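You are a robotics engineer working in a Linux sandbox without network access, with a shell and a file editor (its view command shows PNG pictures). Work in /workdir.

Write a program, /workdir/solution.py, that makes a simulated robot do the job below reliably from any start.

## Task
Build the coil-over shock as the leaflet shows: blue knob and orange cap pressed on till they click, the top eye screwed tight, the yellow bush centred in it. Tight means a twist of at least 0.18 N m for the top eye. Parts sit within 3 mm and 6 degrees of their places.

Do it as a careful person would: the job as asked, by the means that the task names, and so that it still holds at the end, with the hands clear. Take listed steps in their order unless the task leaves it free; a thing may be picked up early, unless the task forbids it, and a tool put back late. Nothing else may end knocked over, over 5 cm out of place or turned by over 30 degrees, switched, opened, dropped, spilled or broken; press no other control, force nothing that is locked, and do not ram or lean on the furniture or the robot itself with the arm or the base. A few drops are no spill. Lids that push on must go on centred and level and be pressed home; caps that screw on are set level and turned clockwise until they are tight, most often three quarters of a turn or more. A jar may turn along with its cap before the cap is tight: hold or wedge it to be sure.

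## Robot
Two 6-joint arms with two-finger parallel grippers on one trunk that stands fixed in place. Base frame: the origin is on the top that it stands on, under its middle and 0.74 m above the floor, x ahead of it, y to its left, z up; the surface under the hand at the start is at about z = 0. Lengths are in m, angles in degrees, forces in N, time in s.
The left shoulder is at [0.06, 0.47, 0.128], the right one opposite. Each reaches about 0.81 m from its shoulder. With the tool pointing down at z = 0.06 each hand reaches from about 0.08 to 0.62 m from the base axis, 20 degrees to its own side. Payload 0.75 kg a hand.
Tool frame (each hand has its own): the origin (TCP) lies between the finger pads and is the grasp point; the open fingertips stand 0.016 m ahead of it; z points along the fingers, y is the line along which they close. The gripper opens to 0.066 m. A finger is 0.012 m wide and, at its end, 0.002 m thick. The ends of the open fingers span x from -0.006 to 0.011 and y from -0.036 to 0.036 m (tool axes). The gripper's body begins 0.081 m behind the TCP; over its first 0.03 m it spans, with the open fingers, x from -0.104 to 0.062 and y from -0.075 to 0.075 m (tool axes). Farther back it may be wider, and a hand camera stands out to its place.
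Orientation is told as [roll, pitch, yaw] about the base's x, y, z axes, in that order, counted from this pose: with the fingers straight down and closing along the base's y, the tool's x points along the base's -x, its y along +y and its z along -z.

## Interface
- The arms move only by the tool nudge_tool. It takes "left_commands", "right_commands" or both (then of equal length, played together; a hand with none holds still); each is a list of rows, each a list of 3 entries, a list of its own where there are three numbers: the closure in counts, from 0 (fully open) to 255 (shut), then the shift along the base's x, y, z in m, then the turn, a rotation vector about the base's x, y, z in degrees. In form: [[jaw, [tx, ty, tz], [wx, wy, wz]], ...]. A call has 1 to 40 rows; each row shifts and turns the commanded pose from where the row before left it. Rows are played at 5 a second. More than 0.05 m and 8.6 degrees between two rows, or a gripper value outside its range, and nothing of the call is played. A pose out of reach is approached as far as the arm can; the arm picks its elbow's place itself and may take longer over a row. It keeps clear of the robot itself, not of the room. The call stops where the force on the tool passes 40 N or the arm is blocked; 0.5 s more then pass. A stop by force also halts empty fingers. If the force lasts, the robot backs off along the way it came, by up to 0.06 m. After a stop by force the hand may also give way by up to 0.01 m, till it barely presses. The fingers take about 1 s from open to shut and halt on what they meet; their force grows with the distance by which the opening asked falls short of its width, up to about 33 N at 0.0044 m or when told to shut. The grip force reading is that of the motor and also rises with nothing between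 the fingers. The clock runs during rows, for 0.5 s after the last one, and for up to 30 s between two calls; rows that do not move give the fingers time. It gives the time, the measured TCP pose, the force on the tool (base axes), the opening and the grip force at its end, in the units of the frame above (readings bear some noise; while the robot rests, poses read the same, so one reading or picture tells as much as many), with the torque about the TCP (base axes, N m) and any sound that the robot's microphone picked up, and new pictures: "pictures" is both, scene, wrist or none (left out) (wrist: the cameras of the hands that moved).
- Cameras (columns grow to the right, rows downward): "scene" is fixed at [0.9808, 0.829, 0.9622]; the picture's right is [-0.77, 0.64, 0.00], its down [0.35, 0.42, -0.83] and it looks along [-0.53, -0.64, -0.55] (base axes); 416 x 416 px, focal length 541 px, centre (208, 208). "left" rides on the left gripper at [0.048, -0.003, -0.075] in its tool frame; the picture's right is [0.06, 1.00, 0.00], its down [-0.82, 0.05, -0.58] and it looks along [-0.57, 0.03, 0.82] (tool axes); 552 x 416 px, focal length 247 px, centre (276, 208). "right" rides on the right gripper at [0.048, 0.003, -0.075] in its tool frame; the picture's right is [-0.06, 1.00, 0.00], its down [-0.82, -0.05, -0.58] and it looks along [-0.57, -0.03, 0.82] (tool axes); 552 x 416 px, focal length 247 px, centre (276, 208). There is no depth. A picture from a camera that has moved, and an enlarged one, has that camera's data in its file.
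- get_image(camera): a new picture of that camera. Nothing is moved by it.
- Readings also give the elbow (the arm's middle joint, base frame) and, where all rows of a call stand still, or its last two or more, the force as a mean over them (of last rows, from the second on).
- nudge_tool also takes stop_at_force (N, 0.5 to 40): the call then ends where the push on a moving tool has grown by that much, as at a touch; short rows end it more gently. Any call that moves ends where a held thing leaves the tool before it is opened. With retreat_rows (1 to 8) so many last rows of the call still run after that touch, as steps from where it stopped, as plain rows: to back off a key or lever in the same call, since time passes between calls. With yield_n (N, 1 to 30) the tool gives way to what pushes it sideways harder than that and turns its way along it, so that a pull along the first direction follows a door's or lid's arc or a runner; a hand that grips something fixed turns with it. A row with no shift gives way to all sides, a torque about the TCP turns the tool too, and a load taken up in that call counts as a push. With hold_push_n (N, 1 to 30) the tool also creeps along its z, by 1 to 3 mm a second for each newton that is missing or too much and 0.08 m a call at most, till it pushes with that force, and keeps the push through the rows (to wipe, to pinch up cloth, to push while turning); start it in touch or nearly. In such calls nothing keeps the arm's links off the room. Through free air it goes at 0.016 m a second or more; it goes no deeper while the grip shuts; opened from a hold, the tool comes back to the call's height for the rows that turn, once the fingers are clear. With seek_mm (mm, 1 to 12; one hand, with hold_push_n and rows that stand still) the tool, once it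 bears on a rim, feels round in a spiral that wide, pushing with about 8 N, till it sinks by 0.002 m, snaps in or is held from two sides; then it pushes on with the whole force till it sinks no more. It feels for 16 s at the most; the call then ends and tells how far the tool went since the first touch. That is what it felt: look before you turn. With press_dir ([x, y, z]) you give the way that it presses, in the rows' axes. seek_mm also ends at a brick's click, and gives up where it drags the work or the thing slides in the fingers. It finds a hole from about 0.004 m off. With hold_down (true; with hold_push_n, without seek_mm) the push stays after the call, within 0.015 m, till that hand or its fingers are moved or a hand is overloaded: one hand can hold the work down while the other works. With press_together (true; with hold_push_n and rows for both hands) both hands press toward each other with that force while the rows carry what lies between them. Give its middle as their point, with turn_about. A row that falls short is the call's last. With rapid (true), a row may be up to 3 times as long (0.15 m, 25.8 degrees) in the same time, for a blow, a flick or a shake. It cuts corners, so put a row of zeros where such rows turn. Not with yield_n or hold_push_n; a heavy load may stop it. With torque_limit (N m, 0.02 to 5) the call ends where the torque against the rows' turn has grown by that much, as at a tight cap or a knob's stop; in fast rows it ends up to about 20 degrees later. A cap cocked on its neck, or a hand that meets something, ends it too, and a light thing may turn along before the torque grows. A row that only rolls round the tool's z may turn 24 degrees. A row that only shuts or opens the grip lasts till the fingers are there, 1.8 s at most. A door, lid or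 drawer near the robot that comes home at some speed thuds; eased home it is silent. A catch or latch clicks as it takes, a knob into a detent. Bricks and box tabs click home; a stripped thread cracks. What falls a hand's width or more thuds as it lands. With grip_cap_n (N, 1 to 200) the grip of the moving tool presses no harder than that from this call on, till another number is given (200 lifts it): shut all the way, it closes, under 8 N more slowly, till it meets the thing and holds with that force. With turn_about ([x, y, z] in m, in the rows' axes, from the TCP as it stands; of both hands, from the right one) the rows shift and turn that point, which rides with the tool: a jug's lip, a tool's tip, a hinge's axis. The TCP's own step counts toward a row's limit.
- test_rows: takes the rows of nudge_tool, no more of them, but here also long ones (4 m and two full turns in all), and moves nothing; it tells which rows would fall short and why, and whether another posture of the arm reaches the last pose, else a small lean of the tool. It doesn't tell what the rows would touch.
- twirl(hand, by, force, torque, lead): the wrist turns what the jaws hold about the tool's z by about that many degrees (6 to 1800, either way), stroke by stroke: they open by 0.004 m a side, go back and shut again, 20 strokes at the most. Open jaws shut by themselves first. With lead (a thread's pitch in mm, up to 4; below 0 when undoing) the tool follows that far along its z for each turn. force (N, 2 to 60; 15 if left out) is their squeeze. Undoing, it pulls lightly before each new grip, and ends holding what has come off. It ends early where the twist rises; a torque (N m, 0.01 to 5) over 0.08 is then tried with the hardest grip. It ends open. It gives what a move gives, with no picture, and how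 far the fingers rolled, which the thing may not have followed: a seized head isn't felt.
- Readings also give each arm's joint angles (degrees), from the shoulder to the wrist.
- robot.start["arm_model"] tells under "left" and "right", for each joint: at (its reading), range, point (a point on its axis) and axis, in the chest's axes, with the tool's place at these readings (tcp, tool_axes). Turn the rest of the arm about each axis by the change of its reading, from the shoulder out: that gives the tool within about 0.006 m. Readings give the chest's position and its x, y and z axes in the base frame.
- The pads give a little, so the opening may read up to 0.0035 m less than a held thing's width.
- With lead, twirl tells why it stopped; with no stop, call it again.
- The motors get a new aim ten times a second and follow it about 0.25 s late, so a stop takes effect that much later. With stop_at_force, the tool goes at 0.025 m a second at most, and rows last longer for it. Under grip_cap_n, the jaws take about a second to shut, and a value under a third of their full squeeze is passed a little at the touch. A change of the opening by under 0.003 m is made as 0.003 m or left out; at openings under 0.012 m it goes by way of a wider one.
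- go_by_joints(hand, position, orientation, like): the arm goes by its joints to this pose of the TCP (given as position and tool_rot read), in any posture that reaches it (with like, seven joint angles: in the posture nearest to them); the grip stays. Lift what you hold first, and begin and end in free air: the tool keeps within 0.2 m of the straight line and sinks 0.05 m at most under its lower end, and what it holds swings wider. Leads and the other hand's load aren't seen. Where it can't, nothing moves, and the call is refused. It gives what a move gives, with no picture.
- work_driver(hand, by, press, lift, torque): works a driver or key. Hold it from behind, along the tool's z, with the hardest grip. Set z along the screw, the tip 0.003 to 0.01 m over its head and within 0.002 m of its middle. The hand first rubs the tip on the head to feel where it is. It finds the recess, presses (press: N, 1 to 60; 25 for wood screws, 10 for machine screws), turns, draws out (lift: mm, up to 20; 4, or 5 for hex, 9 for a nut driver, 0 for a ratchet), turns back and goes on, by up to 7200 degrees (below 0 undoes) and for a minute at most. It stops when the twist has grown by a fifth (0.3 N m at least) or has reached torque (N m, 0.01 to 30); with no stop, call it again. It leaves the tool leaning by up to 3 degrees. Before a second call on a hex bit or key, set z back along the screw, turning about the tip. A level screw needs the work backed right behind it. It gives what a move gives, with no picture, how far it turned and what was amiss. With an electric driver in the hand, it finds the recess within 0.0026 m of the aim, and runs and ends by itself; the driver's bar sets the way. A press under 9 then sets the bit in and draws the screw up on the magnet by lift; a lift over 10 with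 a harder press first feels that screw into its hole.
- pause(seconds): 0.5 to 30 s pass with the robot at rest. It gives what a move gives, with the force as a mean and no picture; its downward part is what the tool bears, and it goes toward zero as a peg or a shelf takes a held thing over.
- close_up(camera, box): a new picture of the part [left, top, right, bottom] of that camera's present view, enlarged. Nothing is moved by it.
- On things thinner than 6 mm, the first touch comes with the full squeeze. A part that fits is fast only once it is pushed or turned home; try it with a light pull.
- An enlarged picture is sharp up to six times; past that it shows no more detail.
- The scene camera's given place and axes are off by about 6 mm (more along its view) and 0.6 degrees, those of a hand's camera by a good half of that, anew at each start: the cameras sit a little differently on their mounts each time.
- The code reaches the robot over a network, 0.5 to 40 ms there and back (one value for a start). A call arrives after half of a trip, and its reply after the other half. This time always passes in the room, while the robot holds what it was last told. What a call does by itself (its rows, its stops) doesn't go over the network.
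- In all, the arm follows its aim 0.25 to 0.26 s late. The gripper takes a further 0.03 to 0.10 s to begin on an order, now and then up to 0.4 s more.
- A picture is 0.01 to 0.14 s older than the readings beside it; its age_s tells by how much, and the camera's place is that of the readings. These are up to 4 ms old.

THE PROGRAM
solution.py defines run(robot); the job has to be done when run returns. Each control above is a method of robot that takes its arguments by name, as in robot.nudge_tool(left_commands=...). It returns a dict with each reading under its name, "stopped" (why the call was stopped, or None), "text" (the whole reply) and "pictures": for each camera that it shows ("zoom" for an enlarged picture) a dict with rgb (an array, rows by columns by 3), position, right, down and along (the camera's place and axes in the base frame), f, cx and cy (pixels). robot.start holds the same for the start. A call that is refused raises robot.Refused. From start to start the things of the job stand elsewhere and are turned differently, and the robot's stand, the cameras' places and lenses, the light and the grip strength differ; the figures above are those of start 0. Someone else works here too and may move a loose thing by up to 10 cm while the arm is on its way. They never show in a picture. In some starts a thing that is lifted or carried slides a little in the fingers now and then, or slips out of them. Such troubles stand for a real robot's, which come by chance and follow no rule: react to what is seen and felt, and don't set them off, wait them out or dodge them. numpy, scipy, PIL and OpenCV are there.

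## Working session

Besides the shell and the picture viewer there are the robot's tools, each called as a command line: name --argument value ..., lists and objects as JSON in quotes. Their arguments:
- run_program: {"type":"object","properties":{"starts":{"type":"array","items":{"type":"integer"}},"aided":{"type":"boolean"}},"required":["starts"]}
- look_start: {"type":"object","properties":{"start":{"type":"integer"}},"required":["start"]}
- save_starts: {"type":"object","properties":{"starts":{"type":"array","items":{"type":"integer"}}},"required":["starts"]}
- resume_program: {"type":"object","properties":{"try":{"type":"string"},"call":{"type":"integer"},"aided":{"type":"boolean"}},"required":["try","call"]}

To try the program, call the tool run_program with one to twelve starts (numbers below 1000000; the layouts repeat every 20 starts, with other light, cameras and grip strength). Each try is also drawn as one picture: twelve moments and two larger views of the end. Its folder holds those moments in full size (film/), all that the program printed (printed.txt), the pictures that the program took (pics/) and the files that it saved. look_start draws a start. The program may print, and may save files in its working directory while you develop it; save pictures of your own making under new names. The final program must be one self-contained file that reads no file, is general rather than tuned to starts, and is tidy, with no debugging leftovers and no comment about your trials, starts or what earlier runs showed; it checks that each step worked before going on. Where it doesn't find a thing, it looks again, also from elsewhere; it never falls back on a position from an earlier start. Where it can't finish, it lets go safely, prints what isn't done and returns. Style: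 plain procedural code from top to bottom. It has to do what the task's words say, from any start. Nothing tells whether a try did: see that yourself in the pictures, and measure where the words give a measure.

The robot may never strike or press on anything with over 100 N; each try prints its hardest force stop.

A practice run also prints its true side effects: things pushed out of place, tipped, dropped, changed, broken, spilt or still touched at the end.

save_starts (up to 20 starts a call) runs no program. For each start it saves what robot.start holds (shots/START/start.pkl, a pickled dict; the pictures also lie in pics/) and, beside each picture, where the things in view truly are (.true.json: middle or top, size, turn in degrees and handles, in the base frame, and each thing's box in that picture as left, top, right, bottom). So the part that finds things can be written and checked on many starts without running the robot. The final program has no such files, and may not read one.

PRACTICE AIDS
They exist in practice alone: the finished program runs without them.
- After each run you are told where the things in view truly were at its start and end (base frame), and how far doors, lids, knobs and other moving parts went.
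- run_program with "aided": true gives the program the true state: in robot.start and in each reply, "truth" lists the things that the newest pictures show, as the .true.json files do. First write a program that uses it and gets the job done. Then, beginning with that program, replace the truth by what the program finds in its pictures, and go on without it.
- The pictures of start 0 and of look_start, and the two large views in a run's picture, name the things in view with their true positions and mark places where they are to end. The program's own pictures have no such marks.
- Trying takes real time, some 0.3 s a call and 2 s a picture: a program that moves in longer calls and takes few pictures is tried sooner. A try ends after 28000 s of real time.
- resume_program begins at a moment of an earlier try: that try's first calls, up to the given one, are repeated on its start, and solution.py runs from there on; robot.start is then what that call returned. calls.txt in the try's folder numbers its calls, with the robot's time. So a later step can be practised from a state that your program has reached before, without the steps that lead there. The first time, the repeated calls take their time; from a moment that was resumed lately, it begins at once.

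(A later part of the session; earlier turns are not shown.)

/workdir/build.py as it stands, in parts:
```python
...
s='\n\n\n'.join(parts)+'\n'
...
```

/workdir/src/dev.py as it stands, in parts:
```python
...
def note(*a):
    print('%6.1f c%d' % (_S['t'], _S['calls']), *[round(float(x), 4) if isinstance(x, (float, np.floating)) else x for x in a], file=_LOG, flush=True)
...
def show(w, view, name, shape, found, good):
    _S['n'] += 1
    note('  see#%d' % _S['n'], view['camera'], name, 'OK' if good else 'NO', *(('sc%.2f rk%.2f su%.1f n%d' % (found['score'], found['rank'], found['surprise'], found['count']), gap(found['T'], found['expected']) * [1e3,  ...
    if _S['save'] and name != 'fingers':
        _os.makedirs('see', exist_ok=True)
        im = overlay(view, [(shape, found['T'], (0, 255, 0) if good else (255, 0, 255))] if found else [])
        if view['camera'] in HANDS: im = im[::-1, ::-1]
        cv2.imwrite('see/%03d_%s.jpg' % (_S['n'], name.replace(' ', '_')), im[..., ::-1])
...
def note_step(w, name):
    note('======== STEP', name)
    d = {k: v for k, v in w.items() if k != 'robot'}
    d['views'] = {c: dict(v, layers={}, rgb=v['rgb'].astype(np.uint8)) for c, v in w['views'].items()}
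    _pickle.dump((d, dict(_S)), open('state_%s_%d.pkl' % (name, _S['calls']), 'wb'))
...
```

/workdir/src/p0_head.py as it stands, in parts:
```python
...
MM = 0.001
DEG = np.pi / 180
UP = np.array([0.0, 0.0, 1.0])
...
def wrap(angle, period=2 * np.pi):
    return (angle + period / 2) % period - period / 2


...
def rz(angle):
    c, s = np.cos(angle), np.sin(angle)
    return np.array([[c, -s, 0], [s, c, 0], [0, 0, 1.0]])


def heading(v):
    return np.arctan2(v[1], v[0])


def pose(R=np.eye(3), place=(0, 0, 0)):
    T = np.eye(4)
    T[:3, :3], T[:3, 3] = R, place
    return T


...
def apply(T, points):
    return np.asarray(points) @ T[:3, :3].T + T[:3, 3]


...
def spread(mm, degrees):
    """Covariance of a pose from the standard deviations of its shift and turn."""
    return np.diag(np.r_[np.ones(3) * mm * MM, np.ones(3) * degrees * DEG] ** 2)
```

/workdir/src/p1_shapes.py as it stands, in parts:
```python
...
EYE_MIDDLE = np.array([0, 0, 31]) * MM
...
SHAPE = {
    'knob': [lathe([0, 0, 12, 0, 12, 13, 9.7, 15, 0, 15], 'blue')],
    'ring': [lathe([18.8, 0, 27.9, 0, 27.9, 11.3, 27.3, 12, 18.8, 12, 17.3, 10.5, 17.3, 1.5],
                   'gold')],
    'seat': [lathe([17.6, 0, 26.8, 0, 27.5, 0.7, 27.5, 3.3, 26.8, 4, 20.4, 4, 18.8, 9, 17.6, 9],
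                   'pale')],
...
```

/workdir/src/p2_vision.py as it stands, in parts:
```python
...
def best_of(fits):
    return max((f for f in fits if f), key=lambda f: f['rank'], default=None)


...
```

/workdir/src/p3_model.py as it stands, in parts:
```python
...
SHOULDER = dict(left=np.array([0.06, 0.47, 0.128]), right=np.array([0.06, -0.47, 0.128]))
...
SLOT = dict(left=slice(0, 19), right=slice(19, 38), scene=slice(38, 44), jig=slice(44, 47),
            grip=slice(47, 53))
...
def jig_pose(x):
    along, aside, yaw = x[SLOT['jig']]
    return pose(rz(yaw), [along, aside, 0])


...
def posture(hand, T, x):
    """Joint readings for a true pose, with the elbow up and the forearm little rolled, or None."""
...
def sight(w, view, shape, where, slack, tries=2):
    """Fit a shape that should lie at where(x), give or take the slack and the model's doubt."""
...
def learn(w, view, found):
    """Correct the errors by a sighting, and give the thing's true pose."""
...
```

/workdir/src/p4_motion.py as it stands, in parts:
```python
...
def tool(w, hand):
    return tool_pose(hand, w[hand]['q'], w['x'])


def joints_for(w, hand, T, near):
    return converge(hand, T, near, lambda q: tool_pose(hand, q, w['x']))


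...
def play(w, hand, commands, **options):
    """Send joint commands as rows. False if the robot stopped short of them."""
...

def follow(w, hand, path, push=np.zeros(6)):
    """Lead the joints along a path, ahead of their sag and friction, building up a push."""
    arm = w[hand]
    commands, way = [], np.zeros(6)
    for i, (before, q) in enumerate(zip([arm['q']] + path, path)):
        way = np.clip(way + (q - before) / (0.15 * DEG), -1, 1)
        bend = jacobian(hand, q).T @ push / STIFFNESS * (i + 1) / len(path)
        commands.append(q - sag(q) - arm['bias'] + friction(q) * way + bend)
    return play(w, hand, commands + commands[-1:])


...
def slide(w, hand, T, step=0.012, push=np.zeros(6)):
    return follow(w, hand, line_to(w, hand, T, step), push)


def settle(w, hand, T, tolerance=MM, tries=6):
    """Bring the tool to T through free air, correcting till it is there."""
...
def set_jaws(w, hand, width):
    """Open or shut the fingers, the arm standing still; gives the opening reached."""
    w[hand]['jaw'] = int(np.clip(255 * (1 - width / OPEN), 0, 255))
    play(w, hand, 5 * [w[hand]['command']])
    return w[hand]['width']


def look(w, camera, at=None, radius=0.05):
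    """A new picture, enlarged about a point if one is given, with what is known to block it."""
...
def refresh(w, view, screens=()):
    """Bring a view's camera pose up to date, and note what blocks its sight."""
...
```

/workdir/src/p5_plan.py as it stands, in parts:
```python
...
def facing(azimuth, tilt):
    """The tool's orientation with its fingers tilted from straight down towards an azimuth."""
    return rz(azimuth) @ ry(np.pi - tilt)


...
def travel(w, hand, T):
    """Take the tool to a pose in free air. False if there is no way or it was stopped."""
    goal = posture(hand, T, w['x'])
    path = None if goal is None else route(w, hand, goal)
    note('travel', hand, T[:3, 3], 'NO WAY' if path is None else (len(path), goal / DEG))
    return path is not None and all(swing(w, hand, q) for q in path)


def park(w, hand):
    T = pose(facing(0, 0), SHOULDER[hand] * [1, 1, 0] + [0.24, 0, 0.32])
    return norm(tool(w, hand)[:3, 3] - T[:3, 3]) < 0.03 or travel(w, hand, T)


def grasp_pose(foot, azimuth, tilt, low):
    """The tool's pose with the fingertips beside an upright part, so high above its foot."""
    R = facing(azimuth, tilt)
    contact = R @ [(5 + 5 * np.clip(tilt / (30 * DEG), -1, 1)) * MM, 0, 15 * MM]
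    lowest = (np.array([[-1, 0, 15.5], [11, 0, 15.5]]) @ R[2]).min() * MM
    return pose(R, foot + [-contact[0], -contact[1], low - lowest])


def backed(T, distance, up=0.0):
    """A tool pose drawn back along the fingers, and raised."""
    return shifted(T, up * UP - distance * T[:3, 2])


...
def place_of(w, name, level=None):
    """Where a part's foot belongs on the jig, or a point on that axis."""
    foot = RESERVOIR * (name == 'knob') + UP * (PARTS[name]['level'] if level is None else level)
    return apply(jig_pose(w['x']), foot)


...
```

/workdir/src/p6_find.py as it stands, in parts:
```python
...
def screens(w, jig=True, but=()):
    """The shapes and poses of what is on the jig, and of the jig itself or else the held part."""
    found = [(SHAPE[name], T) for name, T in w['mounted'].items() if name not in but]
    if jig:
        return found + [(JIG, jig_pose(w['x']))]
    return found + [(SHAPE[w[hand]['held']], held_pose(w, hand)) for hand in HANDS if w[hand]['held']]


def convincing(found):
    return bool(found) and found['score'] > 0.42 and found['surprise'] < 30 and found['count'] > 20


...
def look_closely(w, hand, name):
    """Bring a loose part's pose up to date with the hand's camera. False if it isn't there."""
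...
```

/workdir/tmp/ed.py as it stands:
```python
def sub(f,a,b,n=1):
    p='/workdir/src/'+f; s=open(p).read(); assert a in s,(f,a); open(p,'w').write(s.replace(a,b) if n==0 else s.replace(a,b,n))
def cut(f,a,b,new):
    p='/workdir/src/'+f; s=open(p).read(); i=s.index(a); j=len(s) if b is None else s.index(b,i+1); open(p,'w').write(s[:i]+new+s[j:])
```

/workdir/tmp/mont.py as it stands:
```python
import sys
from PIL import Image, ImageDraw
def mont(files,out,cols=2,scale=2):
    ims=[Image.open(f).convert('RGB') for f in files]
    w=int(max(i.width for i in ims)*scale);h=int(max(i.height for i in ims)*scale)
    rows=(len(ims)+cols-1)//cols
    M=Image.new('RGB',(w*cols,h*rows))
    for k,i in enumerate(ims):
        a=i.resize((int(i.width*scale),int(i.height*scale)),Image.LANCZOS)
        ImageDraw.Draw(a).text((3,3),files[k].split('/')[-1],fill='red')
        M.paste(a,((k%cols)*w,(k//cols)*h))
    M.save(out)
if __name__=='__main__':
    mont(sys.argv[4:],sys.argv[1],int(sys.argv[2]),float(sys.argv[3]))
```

```bash
cd /workdir && grep -vE "jig OK" runs/021_start10/log.txt | cut -c1-170; python3 tmp/mont.py tmp/a.png 3 0.8 runs/021_start10/k_*.png
```

```text
 580.0 c553 travel left [0.3  0.47 0.32] (2, array([ -2.  , -20.46,  93.54,   3.35, 106.47,  -4.12]))
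 583.3 c556   see#256 scene eye OK sc0.91 rk1.64 su0.1 n193 [-0.22 -0.07  0.21 -0.06  0.25 -0.25]
 583.3 c556 EYE [ -0.22  -0.07 249.51] -128.2482 0.2592
 585.4 c557 travel right [ 0.13 -0.09  0.33] (4, array([  80.15,    9.45,   59.33,   -1.32,  111.9 , -155.98]))
 590.3 c562   see#257 right eye OK sc0.91 rk1.59 su16.1 n167 [-1.45  3.66 -2.09 -0.84 -0.08  0.77]
 590.3 c562 EYE [ -1.45   3.66 247.21] -127.4801 0.8453
 593.1 c564 settle 2 [-0.41  0.39  0.29 -0.03  0.02  0.04] [-0.03 -0.13  0.1   0.   -0.    0.  ]
 594.0 c565 settle 1 [-0.24 -0.02 -0.31 -0.01  0.01 -0.  ] [-0.04 -0.12  0.05  0.    0.01  0.  ]
 594.0 c565 ======== STEP aroundeye
 595.9 c566 grip 0.0193
 597.8 c567 turn 0 20 [133.2  -88.38 285.53] -136.3925 0.529 [ 0.8  5.5 12.2] [-0.19 -0.02  0.09] 19.3
 599.7 c568 turn 0 40 [132.89 -88.01 285.43] -116.3018 0.4383 [0.3 7.5 9.1] [0.04 0.   0.1 ] 19.3
 601.7 c569 turn 0 60 [132.61 -87.44 285.44] -96.39 0.5264 [0.7 5.8 5.9] [0.08 0.03 0.08] 19.3
 603.6 c570 turn 0 80 [132.62 -87.04 285.35] -76.2896 0.426 [ 1.  11.   9.9] [-0.01 -0.01  0.09] 19.3
 605.5 c571 turn 0 100 [133.11 -87.02 285.35] -56.2013 0.3378 [ 1.3 15.3 11.8] [-0.12  0.01  0.11] 19.3
 607.4 c572 turn 0 120 [133.41 -86.72 285.35] -36.1954 0.3319 [1.5 8.1 3.3] [ 0.36 -0.13  0.08] 19.3
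 609.4 c573 turn 0 140 [133.54 -86.49 285.25] -16.3889 0.5254 [0.6 8.3 4.9] [ 0.39 -0.09  0.09] 19.3
 611.3 c574 turn 0 160 [133.94 -86.5  285.15] 3.9012 0.2353 [ 2.2 11.8  7.3] [ 0.18 -0.07  0.05] 19.3
 613.2 c575 turn 0 180 [134.53 -86.84 285.02] 23.902 0.2345 [ 2.4 11.6  6.7] [ 0.34 -0.1   0.02] 19.3
 627.3 c580 grip 0.0192
 629.2 c581 turn 1 20 [133.43 -87.89 286.34] -136.3978 0.5347 [ 0.5 10.4 16.6] [-0.18 -0.02  0.03] 19.2
 631.1 c582 turn 1 40 [133.43 -87.71 286.25] -116.3978 0.5346 [ 0.6  6.5 12. ] [ 0.12 -0.2   0.07] 19.3
 633.1 c583 turn 1 60 [133.43 -87.49 286.25] -96.1979 0.3347 [ 2.4  8.7 14.5] [-0.01 -0.16  0.08] 19.3
 635.0 c584 turn 1 80 [133.34 -87.31 286.06] -76.5885 0.7254 [ 1.1  7.6 14.1] [ 0.04 -0.15  0.07] 19.3
 636.9 c585 turn 1 100 [133.54 -87.22 285.96] -55.997 0.1338 [ 1.3  8.2 14.3] [ 0.25 -0.07  0.09] 19.3
 638.8 c586 turn 1 120 [133.83 -87.13 285.78] -36.3958 0.5328 [ 1.5  6.4 11.3] [ 0.3  -0.22  0.02] 19.3
 640.8 c587 turn 1 140 [133.92 -87.25 285.74] -16.1919 0.3288 [ 1.8  5.8 11.5] [0.3  0.02 0.1 ] 19.2
 642.7 c588 turn 1 160 [134.02 -87.32 285.53] 3.9076 0.2293 [ 1.3  8.2 15.6] [ 0.08 -0.03  0.07] 19.3
 644.6 c589 turn 1 180 [134.21 -87.5  285.32] 23.7053 0.4316 [ 2.2  8.5 16. ] [ 0.12 -0.01  0.04] 19.3
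 654.9 c592 REPLY nudge_tool right hand out of reach, approached as far as the arm can: row 39 (row 39: joint 6 at its end (1 is at the shoulder); short by 0.002 m and 4.
 657.0 c593 grip 0.0168
 657.8 c594 REPLY nudge_tool right hand out of reach, approached as far as the arm can: row 1 (row 1: joint 6 at its end (1 is at the shoulder); short by 0.007 m and 4.0 
 657.8 c594 turn 2 20 [133.8  -88.74 287.96] 173.9974 0.0 [-1.7 -1.5 -4.5] [ 0.06 -0.08  0.13] 16.8
 658.5 c595 REPLY nudge_tool right hand out of reach, approached as far as the arm can: row 1 (row 1: joint 6 at its end (1 is at the shoulder); short by 0.007 m and 4.0 
 658.5 c595 turn 2 40 [133.81 -88.74 287.96] 174.0026 0.0 [-1.4  6.   0.8] [-0.47 -0.24  0.12] 16.8
 659.2 c596 REPLY nudge_tool right hand out of reach, approached as far as the arm can: row 1 (row 1: joint 6 at its end (1 is at the shoulder); short by 0.007 m and 4.0 
 659.2 c596 turn 2 60 [133.82 -88.7  287.98] 173.9981 0.0 [-2.7  1.1 -1.7] [-0.22 -0.17  0.12] 16.6
 660.0 c597 REPLY nudge_tool right hand out of reach, approached as far as the arm can: row 1 (row 1: joint 6 at its end (1 is at the shoulder); short by 0.007 m and 4.0 
 660.0 c597 turn 2 80 [133.84 -88.7  287.99] 174.0035 0.0 [-4.   0.5 -6.2] [-0.14 -0.2   0.11] 16.6
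 660.7 c598 REPLY nudge_tool right hand out of reach, approached as far as the arm can: row 1 (row 1: joint 6 at its end (1 is at the shoulder); short by 0.008 m and 4.0 
 660.7 c598 turn 2 100 [133.82 -88.69 288.  ] 174.0054 0.0 [-3.7  5.7  1.1] [-0.44 -0.17  0.17] 16.6
 661.5 c599 REPLY nudge_tool right hand out of reach, approached as far as the arm can: row 1 (row 1: joint 6 at its end (1 is at the shoulder); short by 0.008 m and 4.0 
 661.5 c599 turn 2 120 [133.82 -88.69 288.11] 174.0007 0.0 [-6.7  3.  -4.1] [-0.25 -0.2   0.16] 16.6
 662.3 c600 REPLY nudge_tool right hand out of reach, approached as far as the arm can: row 1 (row 1: joint 6 at its end (1 is at the shoulder); short by 0.008 m and 4.0 
 662.3 c600 turn 2 140 [133.82 -88.78 288.12] 173.9959 0.0 [-8.1  1.8 -8.5] [-0.18 -0.27  0.11] 16.8
 672.2 c602 turn 2 160 [134.94 -85.64 292.67] 5.098 -1.1557 [ -4.5  14.6 -20.8] [ 0.57  0.08 -0.01] 17.8
 673.3 c603 REPLY nudge_tool stopped in row 3 (right hand): the force on the tool passed its limit at 40 N (the readings are from after the stop); the commanded pose is n
 673.3 c603 turn 2 180 [135.34 -85.25 292.34] 10.1032 0.0 [ 0.3  0.8 -1.2] [-0.11  0.06 -0.01] 18.0
 687.0 c608 grip 0.0174
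 689.0 c609 turn 3 20 [130.75 -89.49 290.56] -136.6968 0.8345 [ 1.6 16.  12.3] [-0.29  0.16  0.08] 17.4
 690.9 c610 turn 3 40 [130.16 -88.21 290.32] -116.9956 1.1332 [ 1.1 17.2 10.4] [-0.22  0.13  0.07] 17.4
 692.8 c611 turn 3 60 [130.53 -87.08 290.26] -96.7036 0.8412 [ 2.1 19.7 12. ] [-0.07  0.13  0.08] 17.4
 694.7 c612 turn 3 80 [130.84 -85.93 289.98] -76.8947 1.0323 [ 2.  23.3 12.5] [-0.15  0.26  0.13] 17.3
 696.6 c613 turn 3 100 [131.93 -85.29 289.81] -56.9975 1.1351 [ 4.4 23.2 18.1] [-0.24  0.1   0.13] 17.3
 698.5 c614 turn 3 120 [133.44 -85.92 287.95] -36.7952 0.9327 [ 2.6 16.1 12.4] [0.31 0.   0.09] 16.6
 700.5 c615 turn 3 140 [133.93 -85.93 287.81] -16.6018 0.7394 [ 4.4 21.9 21. ] [-0.24  0.23  0.06] 16.6
 702.4 c616 turn 3 160 [134.44 -86.06 287.68] 3.5067 0.6309 [ 5.  19.1 18.9] [-0.24  0.25  0.05] 16.6
 704.3 c617 turn 3 180 [134.94 -86.26 287.56] 23.702 0.4356 [ 5.3 24.1 23.6] [-0.48  0.1   0.05] 16.6
 716.5 c622 ======== STEP turned
```

View /workdir/tmp/a.png

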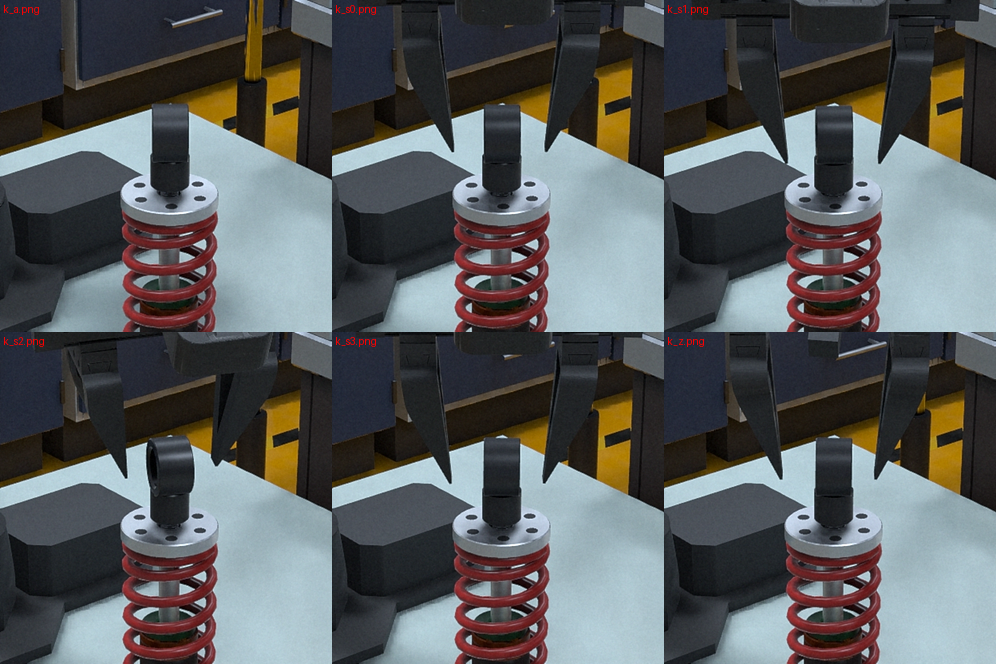

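```bash
cd /workdir && python3 - <<'EOF'
exec(open('tmp/ed.py').read())
sub('src/p4_motion.py',"def follow(w, hand, path, push=np.zeros(6)):","def follow(w, hand, path, push=np.zeros(6), **options):")
sub('src/p4_motion.py',"    return play(w, hand, commands + commands[-1:])","    return play(w, hand, commands + commands[-1:], **options)")
EOF
cat > exp.py <<'EOF'
name='eye'; hand=w['near']
def pic(tag):
    v=look(w,'scene',place_of(w,'eye')+0.015*UP,0.01); cv2.imwrite('k_%s.png'%tag,v['rgb'][...,::-1].astype(np.uint8))
    return v
T=w['mounted']['eye']
radial=heading(place_of(w,name)-SHOULDER[hand])
az=radial+90*DEG+wrap(heading(T[:3,0])-radial-90*DEG,np.pi)
def tp(a,up=0): return pose(facing(a,0),place_of(w,'eye',0.2493+0.034+up))
def arc(a,b,up,step=6):
    path=[w[hand]['q']]
    for t in np.linspace(a,b,int(abs(b-a)/(step*DEG))+2)[1:]: path.append(joints_for(w,hand,tp(t,up),path[-1]))
    return path[1:]
def st(*a): note('turn',*a,tool(w,hand)[:3,3]*1e3,round(w[hand]['q'][5]/DEG,1),round((w[hand]['command'][5]-w[hand]['q'][5])/DEG,1),w[hand]['force'],w[hand]['torque'],w[hand]['width']*1e3)
settle(w,hand,tp(az))
stop=False
for stroke in range(10):
    note('grip',set_jaws(w,hand,0))
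    up=-0.0007*stroke
    for k in range(2):
        ok=follow(w,hand,arc(az-k*90*DEG,az-(k+1)*90*DEG,up-0.0004*(k+1)),torque_limit=0.12)
        st(stroke,k,ok)
        if not ok: stop=True; break
    if stop: break
    set_jaws(w,hand,0.05); pic('s%d'%stroke)
    follow(w,hand,arc(az-np.pi,az,up-0.0007)); settle(w,hand,tp(az,up-0.0007))
pic('y'); note_step(w,'snug')
q=w[hand]['q'].copy()
for k in range(1,16):
    follow(w,hand,[q+np.r_[0,0,0,0,0,k*2*DEG]]); st('fine',k*2)
pic('z')
note_step(w,'turned')
EOF
echo "/workdir/runs/021_start10/state_aroundeye_565.pkl /workdir/exp.py" > resume.txt; python3 build.py; grep -E "^56[456] " runs/021_start10/calls.txt
```

```text
1609 lines; long: 
564 593.1 s nudge_tool
565 594.0 s nudge_tool
566 595.9 s nudge_toolTraceback (most recent call last):
  File "<stdin>", line 2, in <module>
  File "<string>", line 2, in sub
FileNotFoundError: [Errno 2] No such file or directory: '/workdir/src/src/p4_motion.py'
```

resume_program --try "021_start10" --call 565

```text
start 10: the program crashed; ended at 597 s after 2 calls; force stops 0; side effects: co eye is still touched; picture: runs/022_start10/film.png
truly, at the start (base frame, m): preload ring middle [0.255, -0.313, 0.006], turned 120.0 degrees; thrust seat middle [0.072, 0.159, 0.027], turned 93.0 degrees; helper spring middle [0.141, -0.196, 0.014], turned 124.0 degrees; spring coupler middle [0.233, 0.272, 0.009], turned 73.0 degrees; travel packer middle [0.148, 0.163, 0.025], turned 93.0 degrees; bump cone middle [0.192, -0.404, 0.015], turned 76.0 degrees; main spring middle [0.053, -0.286, 0.051], turned 54.0 degrees; top perch middle [0.283, -0.181, 0.007], turned 87.0 degrees; eye bush middle [0.132, 0.262, 0.032], turned 93.0 degrees; body cap middle [0.237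, 0.025, 0.006], turned 117.0 degrees; top eye middle [0.052, 0.258, 0.046], turned 93.0 degrees; adjuster knob middle [0.141, -0.297, 0.008], turned 75.0 degrees
truly, at the end (base frame, m): preload ring middle [0.13, -0.09, 0.088], turned -55.0 degrees; thrust seat middle [0.13, -0.09, 0.099], turned -133.0 degrees; helper spring middle [0.13, -0.091, 0.112], turned 16.0 degrees; spring coupler middle [0.13, -0.09, 0.13], turned 162.0 degrees; bump cone middle [0.192, -0.404, 0.015], turned 76.0 degrees; main spring middle [0.129, -0.091, 0.185], turned 119.0 degrees; top perch middle [0.13, -0.09, 0.238], turned 114.0 degrees; eye bush middle [0.132, 0.263, 0.032], turned 93.0 degrees; top eye middle [0.13, -0.09, 0.272], turned -128.0 degrees; adjuster knob middle [0.13, -0.005, 0.13], turned -70.0 degrees; leaflet middle [-0.185, 0.032, 0.133], turned 86.0 degrees; spring board middle [0.099, 0.211, 0.014], turned 93.0 degrees
Traceback (most recent call last):
  File "solution.py", line 1606, in run
    if len(spec) > 1: return exec(open(spec[1]).read(), dict(globals(), w=w))
                             ~~~~^^^^^^^^^^^^^^^^^^^^^^^^^^^^^^^^^^^^^^^^^^^^
  File "<string>", line 20, in <module>
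TypeError: follow() got an unexpected keyword argument 'torque_limit'
```

```bash
cd /workdir && cat tmp/ed.py && python3 - <<'EOF'
exec(open('tmp/ed.py').read())
sub('p4_motion.py',"def follow(w, hand, path, push=np.zeros(6)):","def follow(w, hand, path, push=np.zeros(6), **options):")
sub('p4_motion.py',"    return play(w, hand, commands + commands[-1:])","    return play(w, hand, commands + commands[-1:], **options)")
EOF
python3 build.py; grep -c "commands\[-1:\], \*\*options" solution.py
```

```text
def sub(f,a,b,n=1):
    p='/workdir/src/'+f; s=open(p).read(); assert a in s,(f,a); open(p,'w').write(s.replace(a,b) if n==0 else s.replace(a,b,n))
def cut(f,a,b,new):
    p='/workdir/src/'+f; s=open(p).read(); i=s.index(a); j=len(s) if b is None else s.index(b,i+1); open(p,'w').write(s[:i]+new+s[j:])
1609 lines; long: 
1
```

resume_program --try "021_start10" --call 565

```text
start 10: the program ran to its end; ended at 789 s after 82 calls; force stops 0; side effects: co eye is still touched; picture: runs/023_start10/film.png
truly, at the start (base frame, m): preload ring middle [0.255, -0.313, 0.006], turned 120.0 degrees; thrust seat middle [0.072, 0.159, 0.027], turned 93.0 degrees; helper spring middle [0.141, -0.196, 0.014], turned 124.0 degrees; spring coupler middle [0.233, 0.272, 0.009], turned 73.0 degrees; travel packer middle [0.148, 0.163, 0.025], turned 93.0 degrees; bump cone middle [0.192, -0.404, 0.015], turned 76.0 degrees; main spring middle [0.053, -0.286, 0.051], turned 54.0 degrees; top perch middle [0.283, -0.181, 0.007], turned 87.0 degrees; eye bush middle [0.132, 0.262, 0.032], turned 93.0 degrees; body cap middle [0.237, 0.025, 0.006], turned 117.0 degrees; top eye middle [0.052, 0.258, 0.046], turned 93.0 degrees; adjuster knob middle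 [0.141, -0.297, 0.008], turned 75.0 degrees
truly, at the end (base frame, m): preload ring middle [0.13, -0.09, 0.088], turned -55.0 degrees; thrust seat middle [0.13, -0.09, 0.098], turned -133.0 degrees; helper spring middle [0.13, -0.091, 0.112], turned 16.0 degrees; spring coupler middle [0.13, -0.09, 0.13], turned 162.0 degrees; travel packer middle [0.13, -0.09, 0.18], turned 79.0 degrees; bump cone middle [0.192, -0.404, 0.015], turned 76.0 degrees; main spring middle [0.129, -0.091, 0.185], turned 119.0 degrees; top perch middle [0.13, -0.09, 0.237], turned 114.0 degrees; eye bush middle [0.132, 0.263, 0.032], turned 93.0 degrees; body cap middle [0.13, -0.09, 0.171], turned 102.0 degrees; top eye middle [0.13, -0.09, 0.267], turned 36.0 degrees; adjuster knob middle [0.13, -0.005, 0.13], turned -70.0 degrees; leaflet middle [-0.185, 0.032, 0.133], turned 86.0 degrees; spring board middle [0.099, 0.211, 0.014], turned 93.0 degrees
```

```bash
cd /workdir && grep -vE "jig OK" runs/023_start10/log.txt | cut -c1-220
```

```text
 594.9 c566 settle 1 [-0.42 -0.33  0.08 -0.09  0.03  0.02] [-0.06 -0.11  0.06  0.   -0.02  0.  ]
 596.8 c567 grip 0.0211
 600.9 c568 turn 0 0 True [133.52 -87.91 285.53] -66.0 0.1 [-0.1 -2.3 -8.1] [ 0.42 -0.01  0.02] 21.1
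 604.7 c569 turn 0 1 True [133.92 -87.4  283.22] 24.0 0.1 [1.2 6.3 0.2] [ 0.24 -0.08  0.01] 21.1
 613.4 c572 settle 0 [-0.13  0.54  0.08  0.1   0.06  0.17] [-0.06 -0.11  0.06  0.   -0.02  0.  ]
 615.3 c573 grip 0.0196
 619.0 c574 turn 1 0 True [131.72 -86.02 282.58] -66.2 0.3 [-0.4  2.9  0.6] [0.05 0.05 0.09] 19.6
 622.8 c575 turn 1 1 True [134.92 -86.13 282.35] 23.9 0.2 [ 3.8 15.6  0.9] [ 0.35 -0.19  0.02] 19.6
 632.3 c579 settle 1 [ 0.07 -0.04 -0.32 -0.03  0.18  0.1 ] [-0.03 -0.13  0.04  0.   -0.02  0.  ]
 634.5 c580 grip 0.0198
 640.2 c581 turn 2 0 True [132.42 -86.41 282.05] -66.2 0.3 [-0.2 10.   4.1] [ 0.06 -0.08  0.08] 19.8
 643.9 c582 turn 2 1 True [135.1  -86.51 281.74] 23.7 0.4 [ 2.1 13.  -1. ] [ 0.28 -0.19  0.03] 19.8
 652.6 c585 settle 0 [0.09 0.05 0.08 0.06 0.09 0.01] [-0.03 -0.13  0.04  0.   -0.02  0.  ]
 654.5 c586 grip 0.0196
 658.3 c587 turn 3 0 True [132.4  -86.18 281.37] -66.5 0.6 [0.2 5.6 2.4] [ 0.04 -0.06  0.1 ] 19.6
 662.0 c588 turn 3 1 True [135.   -86.21 281.15] 24.0 0.1 [ 2.8 10.7 -6.3] [ 0.54 -0.12  0.08] 19.8
 670.7 c591 settle 0 [ 0.19 -0.24 -0.44 -0.09  0.11 -0.2 ] [-0.03 -0.13  0.04  0.   -0.02  0.  ]
 672.6 c592 grip 0.0198
 676.7 c593 turn 4 0 True [132.8  -86.6  280.85] -66.4 0.5 [-0.8  8.1  0.1] [ 0.06 -0.05  0.07] 19.8
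 680.4 c594 turn 4 1 True [134.7  -86.5  280.66] 23.8 0.3 [ 4.2 19.8  3.8] [ 0.01 -0.03  0.01] 19.8
 690.0 c598 settle 1 [ 0.08 -0.25 -0.74 -0.12  0.01 -0.06] [-0.02 -0.13 -0.02  0.   -0.02  0.  ]
 692.0 c599 grip 0.0198
 697.3 c600 turn 5 0 True [132.46 -86.4  280.35] -66.3 0.4 [-0.1  8.3  0.7] [-0.04 -0.05  0.05] 19.6
 701.0 c601 turn 5 1 True [135.18 -86.41 279.96] 23.5 0.6 [ 3.2 15.6 10.1] [ 0.04 -0.13  0.03] 19.8
 710.6 c605 settle 1 [-0.19  0.16 -0.5   0.01  0.2  -0.07] [-0.   -0.14 -0.06  0.    0.    0.  ]
 712.8 c606 grip 0.0196
 716.9 c607 turn 6 0 True [132.47 -86.28 279.46] -66.5 0.6 [0.6 9.9 4.7] [-0.07 -0.08  0.06] 19.6
 720.6 c608 turn 6 1 True [134.97 -86.2  279.06] 23.8 0.3 [ 2.8 16.7 11.7] [ 0.02 -0.15  0.04] 19.8
 730.2 c612 settle 1 [-0.38  0.24 -0.6   0.05  0.2  -0.04] [ 0.01 -0.14 -0.11  0.    0.04  0.  ]
 732.3 c613 grip 0.0211
 736.5 c614 turn 7 0 True [132.58 -86.11 277.76] -66.5 0.6 [  0.2   2.  -10.5] [ 0.47 -0.04  0.07] 21.1
 740.2 c615 turn 7 1 True [134.98 -86.48 277.47] 23.7 0.4 [ 4.2 20.   3.4] [ 0.05 -0.02  0.02] 21.5
 749.8 c619 settle 1 [-0.1   0.05 -0.21 -0.01  0.28 -0.01] [ 0.05 -0.17 -0.1   0.    0.03  0.  ]
 751.9 c620 grip 0.0213
 756.5 c621 turn 8 0 True [132.26 -86.18 277.58] -66.3 0.4 [-1.3  6.7  0.7] [ 0.14 -0.09  0.05] 21.5
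 760.6 c622 turn 8 1 True [133.85 -88.04 277.24] 23.3 0.8 [ 3.1 16.3  9.3] [-0.09  0.11  0.22] 21.5
 772.0 c628 settle 3 [-0.21  0.33  0.28  0.11  0.14 -0.15] [ 0.11 -0.19 -0.13  0.    0.15  0.  ]
 774.2 c629 grip 0.0215
 775.1 c630 REPLY nudge_tool stopped in row 3 (right hand): the torque grew by the amount asked; the commanded pose is now the measured one
 775.1 c630 turn 9 0 False [132.45 -89.06 276.63] -152.6 0.0 [ 0.4 -1.4 -0.2] [ 0.1   0.07 -0.14] 21.5
 775.1 c631 ======== STEP snug
 776.1 c632 turn fine 2 [132.45 -89.06 276.63] -152.7 2.2 [-1.2 -0.9 -9.5] [0.   0.02 0.13] 21.5
 777.0 c633 turn fine 4 [132.35 -89.06 276.72] -150.7 2.2 [ 0.1 -1.1 -9.4] [ 0.05 -0.03  0.22] 21.5
 777.9 c634 turn fine 6 [132.26 -88.97 276.73] -148.9 2.4 [ 0.6  1.8 -4.7] [-0.22 -0.02  0.24] 21.5
 778.8 c635 turn fine 8 [132.17 -88.97 276.73] -146.8 2.3 [ 0.8  3.4 -5.2] [-0.17  0.02  0.29] 21.5
 779.7 c636 turn fine 10 [132.17 -88.94 276.84] -145.1 2.6 [ -0.8  -0.7 -10.3] [ 0.03 -0.03  0.26] 21.5
 780.6 c637 turn fine 12 [132.14 -88.75 276.55] -142.9 2.4 [ 1.   1.3 -6.1] [-0.15  0.03  0.35] 21.5
 781.6 c638 turn fine 14 [132.05 -88.78 276.53] -141.2 2.7 [ 1.4 11.1  3.8] [-0.26  0.13  0.39] 21.5
 782.5 c639 turn fine 16 [131.96 -88.66 276.53] -139.3 2.8 [-0.5  2.  -9.1] [-0.04 -0.02  0.39] 21.6
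 783.4 c640 turn fine 18 [131.87 -88.65 276.54] -137.6 3.1 [ 1.1  5.1 -3.5] [-0.31  0.02  0.41] 21.6
 784.3 c641 turn fine 20 [131.76 -88.65 276.54] -135.6 3.1 [ 0.2  5.8 -5.7] [-0.25 -0.01  0.49] 21.7
 785.2 c642 turn fine 22 [131.65 -88.56 276.62] -133.7 3.2 [ -1.2  -2.5 -13.6] [0.24 0.03 0.51] 21.7
 786.1 c643 turn fine 24 [131.55 -88.56 276.72] -132.0 3.5 [ 0.8  6.  -4.8] [-0.28  0.03  0.59] 21.7
 787.0 c644 turn fine 26 [131.65 -88.38 276.72] -130.1 3.6 [2.1 7.2 0.3] [-0.28  0.08  0.62] 22.1
 788.0 c645 turn fine 28 [131.54 -88.29 276.73] -128.4 3.9 [ -1.5  -2.  -14.4] [ 0.26 -0.14  0.67] 22.1
 788.9 c646 turn fine 30 [131.16 -88.44 276.84] -125.8 3.3 [ -0.1   2.4 -13. ] [0.17 0.06 0.62] 22.6
 788.9 c647 ======== STEP turned
```

```bash
cd /workdir && cat > src/p8b_eye.py <<'EOF'
# ---------------------------------------------------------------------------------------------
# Screwing the eye tight
# ---------------------------------------------------------------------------------------------

THREAD_START, PITCH = 249.2 * MM, 1 * MM
TIGHT, TIGHTEST = 0.34, 0.52


def sight_eye(w, view, yaws):
    """Bring the mounted eye's height and yaw up to date. False if the view doesn't show it."""
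    T = w['mounted']['eye']
    refresh(w, view, screens(w, but=['eye', 'bush']))

    def turned(yaw):
        return lambda x: pose(rz(yaw) @ T[:3, :3], [*jig_pose(x)[:2, 3], T[2, 3]])

    slack = spread([0.3, 0.3, 1.5], [0.5, 0.5, 15])
    found = best_of(sight(w, view, SHAPE['eye'], turned(yaw), slack, 1) for yaw in yaws)
    show(w, view, 'eye', SHAPE['eye'], found, convincing(found))
    if convincing(found):
        seen = learn(w, view, found)
        w['mounted']['eye'] = pose(rz(heading(seen[:3, 0])), place_of(w, 'eye', seen[2, 3]))
        note('eye at', seen[2, 3] * 1e3, wrap(heading(seen[:3, 0]) - w['x'][SLOT['jig']][2], np.pi) / DEG)
    return convincing(found)


def look_at_eye(w):
    middle = apply(w['mounted']['eye'], EYE_MIDDLE)
    return sight_eye(w, look(w, 'scene', middle - 0.01 * UP, 0.05), np.arange(0, 180, 30) * DEG)


def wrench_pose(w, azimuth, tilt, level):
    """The tool's pose with the fingers on the eye's ring, when the eye's foot is at this level."""
    return pose(facing(azimuth, tilt), place_of(w, 'eye', level + 0.035 - 0.006 * np.sin(tilt)))


def plan_strokes(w, hand):
    """The least tilt at which the arm, well bent, can turn the eye, and how far in one stroke."""
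    radial = heading(place_of(w, 'eye') - SHOULDER[hand])
    for tilt, span in np.array([(0, 180), (8, 90), (14, 90), (20, 90), (28, 90), (35, 90)]) * DEG:
        joints = [posture(hand, wrench_pose(w, radial + side * (span / 2 + 20 * DEG), tilt,
                                            THREAD_START), w['x']) for side in (-1, 0, 1)]
        if all(q is not None and q[2] > 42 * DEG for q in joints):
            break
    return radial, tilt, span


def swivel(w, hand, start, end, tilt, level, **options):
    """Take the tool round the rod's axis from one azimuth to another."""
    path = [w[hand]['q']]
    for azimuth in np.linspace(start, end, int(abs(end - start) / (6 * DEG)) + 2)[1:]:
        path.append(joints_for(w, hand, wrench_pose(w, azimuth, tilt, level), path[-1]))
    return follow(w, hand, path[1:], **options)


def azimuth_of(w, hand):
    return heading(tool(w, hand)[:3, 1]) - np.pi / 2
EOF
mv src/p8_mount.py src/p8a_mount.py
cat > exp.py <<'EOF'
name='eye'; hand=w['near']
radial,tilt,span=plan_strokes(w,hand); note('strokes',radial/DEG,tilt/DEG,span/DEG)
def st(*a): note('turn',*a,tool(w,hand)[:3,3]*1e3,round(w[hand]['q'][5]/DEG,1),w[hand]['force'],w[hand]['torque'],w[hand]['width']*1e3)
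def az(): return radial+wrap(azimuth_of(w,hand)-radial)
level=THREAD_START
a=az(); swivel(w,hand,a,a-np.pi,tilt,level); a=a-np.pi; settle(w,hand,wrench_pose(w,a,tilt,level))
sight_eye(w,look(w,hand),[0]); settle(w,hand,wrench_pose(w,a,tilt,level))
set_jaws(w,hand,0); st('gripped')
swivel(w,hand,a,a+45*DEG,tilt,level); a+=45*DEG; st('back'); look_at_eye(w)
total=0
for stroke in range(14):
    end=radial-span/2
    ok=swivel(w,hand,a,end,tilt,level-PITCH*(a-end)/2/np.pi,torque_limit=0.12)
    total+=a-az(); level=THREAD_START-PITCH*total/2/np.pi
    st(stroke,ok,round(total/DEG))
    if not ok or w[hand]['torque'][2]>0.2: break
    set_jaws(w,hand,0.05)
    a=end+span; swivel(w,hand,end,a,tilt,level); settle(w,hand,wrench_pose(w,a,tilt,level))
    set_jaws(w,hand,0)
note_step(w,'snug')
a=az()
for k in range(1,20):
    swivel(w,hand,a-(k-1)*3*DEG,a-k*3*DEG,tilt,level); st('fine',k*3,round((total+a-az())/DEG))
    if k in (4,8,19):
        set_jaws(w,hand,0.05); look_at_eye(w); set_jaws(w,hand,0); st('regrip')
set_jaws(w,hand,0.05)
note_step(w,'turned')
EOF
python3 build.py
```

```text
1668 lines; long: 
```

resume_program --try "021_start10" --call 565

```text
start 10: the program ran to its end; ended at 803 s after 77 calls; force stops 0; side effects: none; picture: runs/024_start10/film.png
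truly, at the start (base frame, m): preload ring middle [0.255, -0.313, 0.006], turned 120.0 degrees; thrust seat middle [0.072, 0.159, 0.027], turned 93.0 degrees; helper spring middle [0.141, -0.196, 0.014], turned 124.0 degrees; spring coupler middle [0.233, 0.272, 0.009], turned 73.0 degrees; travel packer middle [0.148, 0.163, 0.025], turned 93.0 degrees; bump cone middle [0.192, -0.404, 0.015], turned 76.0 degrees; main spring middle [0.053, -0.286, 0.051], turned 54.0 degrees; top perch middle [0.283, -0.181, 0.007], turned 87.0 degrees; eye bush middle [0.132, 0.262, 0.032], turned 93.0 degrees; body cap middle [0.237, 0.025, 0.006], turned 117.0 degrees; top eye middle [0.052, 0.258, 0.046], turned 93.0 degrees; adjuster knob middle [0.141, -0.297, 0.008], turned 75.0 degrees
truly, at the end (base frame, m): preload ring middle [0.13, -0.09, 0.088], turned -55.0 degrees; thrust seat middle [0.13, -0.09, 0.098], turned -133.0 degrees; helper spring middle [0.13, -0.091, 0.112], turned 16.0 degrees; spring coupler middle [0.13, -0.09, 0.13], turned 162.0 degrees; travel packer middle [0.13, -0.09, 0.18], turned 79.0 degrees; bump cone middle [0.192, -0.404, 0.015], turned 76.0 degrees; main spring middle [0.129, -0.091, 0.185], turned 119.0 degrees; top perch middle [0.13, -0.09, 0.237], turned 114.0 degrees; eye bush middle [0.132, 0.263, 0.032], turned 93.0 degrees; body cap middle [0.13, -0.09, 0.171], turned 102.0 degrees; top eye middle [0.13, -0.09, 0.267], turned -164.0 degrees; adjuster knob middle [0.13, -0.005, 0.13], turned -70.0 degrees; leaflet middle [-0.185, 0.032, 0.133], turned 86.0 degrees; spring board middle [0.099, 0.211, 0.014], turned 93.0 degrees
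```

```bash
cd /workdir && grep -vE "jig OK|settle" runs/024_start10/log.txt | cut -c1-220
```

```text
 594.0 c565 strokes 79.0684 0.0 180.0
 600.7 c567   see#258 right eye OK sc0.87 rk1.60 su8.1 n149 [ 0.65  1.68 -0.45 -0.08 -0.11  0.07]
 600.7 c567 eye at 248.6287 -38.2599
 603.8 c569 turn gripped [133.04 -88.27 283.4 ] 24.1 [-1.9 -9.8 -2.2] [ 0.19 -0.07 -0.01] 19.8
 606.1 c570 turn back [133.34 -88.57 283.71] -20.9 [2.1 9.8 3.1] [-0.08  0.03 -0.04] 19.8
 606.1 c571   see#259 scene eye OK sc0.52 rk0.94 su2.6 n200 [  0.04  -0.13   1.3    0.19   0.32 -15.3 ]
 606.1 c571 eye at 249.9429 6.3599
 610.9 c572 turn 0 True 107 [132.84 -88.36 283.42] 86.4 [-1.  -2.  -5.8] [ 0.28 -0.24  0.05] 19.8
 630.7 c578 turn 1 True 287 [133.02 -88.33 283.11] 86.7 [ 0.  -2.1 -1. ] [ 0.28 -0.2   0.02] 19.6
 650.5 c584 turn 2 True 467 [133.02 -88.44 282.91] 86.7 [ 0.1 -2.3 -4.1] [ 0.54 -0.01  0.06] 19.6
 670.6 c588 turn 3 True 647 [132.81 -88.64 282.61] 86.6 [-0.1  1.2 -1.9] [0.35 0.01 0.06] 19.6
 690.5 c593 turn 4 True 827 [132.4  -88.33 281.72] 86.7 [1.7 4.5 0.5] [-0.09  0.05  0.07] 19.6
 709.6 c597 turn 5 True 1006 [132.21 -88.27 281.59] 86.4 [ 0.3  0.5 -1. ] [0.09 0.07 0.07] 19.6
 731.1 c602 turn 6 True 1186 [133.18 -88.66 280.89] 86.5 [  0.    1.3 -12. ] [ 0.38 -0.06  0.08] 19.6
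 752.4 c608 turn 7 True 1366 [132.63 -88.04 280.5 ] 86.4 [ 0.1 -3.7 -0.2] [-0.1   0.05  0.02] 19.6
 770.4 c613 REPLY nudge_tool stopped in row 25 (right hand): the torque grew by the amount asked; the commanded pose is now the measured one
 770.4 c613 turn 8 False 1510 [133.47 -89.02 279.81] 51.1 [ 0.1  0.8 -1. ] [-0.08  0.05 -0.07] 19.6
 770.4 c613 ======== STEP snug
 771.3 c614 turn fine 3 1511 [133.57 -89.13 280.29] 52.2 [ -0.1  -8.6 -15.2] [ 0.33 -0.24  0.31] 19.5
 772.2 c615 turn fine 6 1514 [133.47 -89.25 280.29] 55.0 [  0.3  -4.6 -10.4] [ 0.25 -0.11  0.49] 19.5
 773.1 c616 turn fine 9 1516 [133.48 -89.23 280.5 ] 57.4 [  1.2  -4.4 -11.8] [ 0.14 -0.16  0.62] 19.5
 774.1 c617 turn fine 12 1519 [133.47 -89.31 280.6 ] 60.1 [  1.   -4.5 -11.2] [ 0.09 -0.21  0.65] 19.5
 776.0 c618 REPLY nudge_tool right hand out of reach, approached as far as the arm can: row 1 (row 1: the arm can't take that pose from this posture; short by 0.0 m and 3.0 degrees)
 776.0 c619   see#260 scene eye OK sc0.70 rk1.25 su14.3 n196 [ -0.01  -0.02  -5.43  -0.33  -0.07 -13.71]
 776.0 c619 eye at 244.5615 -67.4247
 778.4 c620 turn regrip [133.59 -89.23 280.7 ] 59.4 [ 1.1 -0.9  0.6] [-0.12  0.08  0.15] 19.3
 779.3 c621 turn fine 15 1522 [133.01 -89.52 280.88] 63.7 [  0.9  -6.8 -17.8] [-0.12 -0.21  0.58] 20.1
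 780.2 c622 turn fine 18 1525 [132.52 -89.51 281.08] 66.6 [  2.    4.  -14.8] [-0.25 -0.26  0.73] 20.7
 781.1 c623 turn fine 21 1528 [132.42 -89.54 281.2 ] 69.6 [  2.8   6.6 -10.1] [-0.33 -0.17  0.72] 21.3
 782.1 c624 turn fine 24 1531 [132.19 -89.66 281.39] 72.2 [ 2.4  7.9 -7.9] [-0.45 -0.18  0.76] 22.3
 784.0 c626   see#261 scene eye OK sc0.60 rk1.10 su0.1 n194 [-0.05 -0.07 -0.05 -0.   -0.01 -3.67]
 784.0 c626 eye at 244.5326 -71.1179
 786.4 c627 turn regrip [130.34 -90.39 288.02] 73.9 [ 0.3  2.5 -6.4] [ 0.07 -0.06  0.44] 23.1
 787.3 c628 turn fine 27 1534 [130.21 -90.47 288.11] 75.2 [-0.5 -2.2 -0.7] [ 0.01 -0.17  0.85] 23.4
 788.3 c629 turn fine 30 1537 [129.62 -90.74 288.22] 78.9 [-2.  -5.6 -0.3] [ 0.02 -0.13  0.63] 24.4
 789.2 c630 turn fine 33 1540 [128.45 -90.57 288.13] 81.9 [-3.1 -6.  -0.4] [ 0.07 -0.15  0.59] 25.0
 790.1 c631 turn fine 36 1543 [128.02 -90.37 288.13] 85.2 [-3.6 -6.6  0.2] [ 0.03 -0.24  0.56] 25.6
 791.0 c632 turn fine 39 1546 [127.42 -90.27 288.24] 88.4 [-2.5  1.5  4.3] [-0.48  0.12  0.54] 26.2
 791.9 c633 turn fine 42 1549 [126.63 -89.95 288.06] 91.4 [-4.   1.7  2.6] [-0.5  -0.01  0.52] 26.7
 792.9 c634 turn fine 45 1552 [125.92 -89.67 288.26] 94.3 [-3.4  3.6  6. ] [-0.48 -0.05  0.51] 27.1
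 793.8 c635 turn fine 48 1555 [125.04 -89.07 288.17] 97.5 [-4.   0.2 -0.8] [-0.47  0.14  0.52] 27.4
 794.7 c636 turn fine 51 1558 [124.62 -88.61 288.17] 100.5 [-4.   2.9  0.6] [-0.5   0.12  0.49] 27.8
 795.6 c637 turn fine 54 1563 [123.04 -86.26 288.01] 105.1 [-5.5  7.7  0.8] [-0.43  0.22  0.11] 24.6
 796.5 c638 turn fine 57 1566 [122.96 -85.17 288.22] 108.1 [-3.5 15.8  6.8] [-0.43  0.37  0.13] 23.4
 798.4 c640   see#262 scene eye OK sc0.55 rk1.01 su0.8 n194 [-0.07 -0.    0.04 -0.31 -0.3  -2.12]
 798.4 c640 eye at 244.5841 -73.2446
 800.8 c641 turn regrip [132.04 -88.48 286.8 ] 108.1 [1.8 6.6 1.9] [-0.08  0.17  0.17] 35.5
 802.7 c642 ======== STEP turned
```

```bash
cd /workdir && cat > exp.py <<'EOF'
hand=w['near']
slide(w,hand,backed(tool(w,hand),0.04)); park(w,hand)
look_at_eye(w)
note_step(w,'bush')
hand=w['far']; T=w['loose']['bush']
v=look(w,'scene',T[:3,3],0.01); cv2.imwrite('k_scene.png',v['rgb'][...,::-1].astype(np.uint8))
set_jaws(w,hand,0.06)
for k,az in enumerate((90,270)):
  for tilt in (40,):
    g=grasp_pose(T[:3,3],heading(T[:3,0])+az*DEG,tilt*DEG,0.005)
    if travel(w,hand,backed(g,0.05,0.005)):
        look_closely(w,hand,'bush')
        v=look(w,hand,T[:3,3]+0.005*UP,0.035); cv2.imwrite('k_%d.png'%k,v['rgb'][::-1,::-1,::-1].astype(np.uint8))
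        note_step(w,'overbush%d'%k)
g=grasp_pose(T[:3,3],heading(T[:3,3]-SHOULDER[hand]),20*DEG,0.005)
if travel(w,hand,backed(g,0.04,0.005)):
    v=look(w,hand,T[:3,3]+0.005*UP,0.035); cv2.imwrite('k_2.png',v['rgb'][::-1,::-1,::-1].astype(np.uint8))
EOF
ls runs/024_start10/*.pkl; tail -1 runs/024_start10/calls.txt;  echo "/workdir/runs/024_start10/state_turned_642.pkl /workdir/exp.py" > resume.txt
```

```text
runs/024_start10/state_snug_613.pkl
runs/024_start10/state_turned_642.pkl
642 802.7 s nudge_tool
```

resume_program --try "024_start10" --call 642

```text
start 10: the program ran to its end; ended at 830 s after 28 calls; force stops 0; side effects: none; picture: runs/025_start10/film.png
truly, at the start (base frame, m): preload ring middle [0.255, -0.313, 0.006], turned 120.0 degrees; thrust seat middle [0.072, 0.159, 0.027], turned 93.0 degrees; helper spring middle [0.141, -0.196, 0.014], turned 124.0 degrees; spring coupler middle [0.233, 0.272, 0.009], turned 73.0 degrees; travel packer middle [0.148, 0.163, 0.025], turned 93.0 degrees; bump cone middle [0.192, -0.404, 0.015], turned 76.0 degrees; main spring middle [0.053, -0.286, 0.051], turned 54.0 degrees; top perch middle [0.283, -0.181, 0.007], turned 87.0 degrees; eye bush middle [0.132, 0.262, 0.032], turned 93.0 degrees; body cap middle [0.237, 0.025, 0.006], turned 117.0 degrees; top eye middle [0.052, 0.258, 0.046], turned 93.0 degrees; adjuster knob middle [0.141, -0.297, 0.008], turned 75.0 degrees
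truly, at the end (base frame, m): preload ring middle [0.13, -0.09, 0.088], turned -55.0 degrees; thrust seat middle [0.13, -0.09, 0.098], turned -133.0 degrees; helper spring middle [0.13, -0.091, 0.112], turned 16.0 degrees; spring coupler middle [0.13, -0.09, 0.13], turned 162.0 degrees; bump cone middle [0.192, -0.404, 0.015], turned 76.0 degrees; main spring middle [0.129, -0.091, 0.185], turned 119.0 degrees; top perch middle [0.13, -0.09, 0.237], turned 114.0 degrees; eye bush middle [0.132, 0.263, 0.032], turned 93.0 degrees; top eye middle [0.13, -0.09, 0.267], turned -164.0 degrees; adjuster knob middle [0.13, -0.005, 0.13], turned -70.0 degrees; spring board middle [0.099, 0.211, 0.014], turned 93.0 degrees; leaflet middle [-0.185, 0.032, 0.133], turned 86.0 degrees
```

```bash
cd /workdir && grep -vE "jig OK|settle" runs/025_start10/log.txt | cut -c1-220; python3 tmp/mont.py tmp/a.png 2 0.9 runs/025_start10/k_*.png
```

```text
 804.2 c643 travel right [ 0.3  -0.47  0.32] (3, array([  0.19, -20.17,  92.94,  -0.94, 107.56,  -4.06]))
 808.0 c647   see#263 scene eye OK sc0.68 rk1.32 su0.1 n194 [-0.06 -0.11 -0.15  0.04  0.07  1.3 ]
 808.0 c647 eye at 244.4666 -71.9427
 808.0 c647 ======== STEP bush
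 810.2 c649 travel left [0.17 0.27 0.09] (3, array([-42.07,   2.94, 124.71, -21.88,  84.77, 145.4 ]))
 814.3 c653   see#264 left bush OK sc0.70 rk1.39 su2.9 n109 [-2.17 -6.47 -0.22 -0.03 -0.03  1.79]
 814.3 c654 ======== STEP overbush0
 814.3 c654 travel left [0.1  0.27 0.09] (8, array([-113.82,  -13.48,  142.86,   41.25,   71.39, -135.05]))
 823.9 c663   see#265 left bush OK sc0.73 rk1.44 su1.0 n118 [-3.85 -0.17 -0.37  0.02  0.04  0.59]
 823.9 c664 ======== STEP overbush1
 823.9 c664 travel left [0.13 0.28 0.09] (5, array([-71.11, -36.96, 152.65,   2.76,  43.45,  -3.83]))
```

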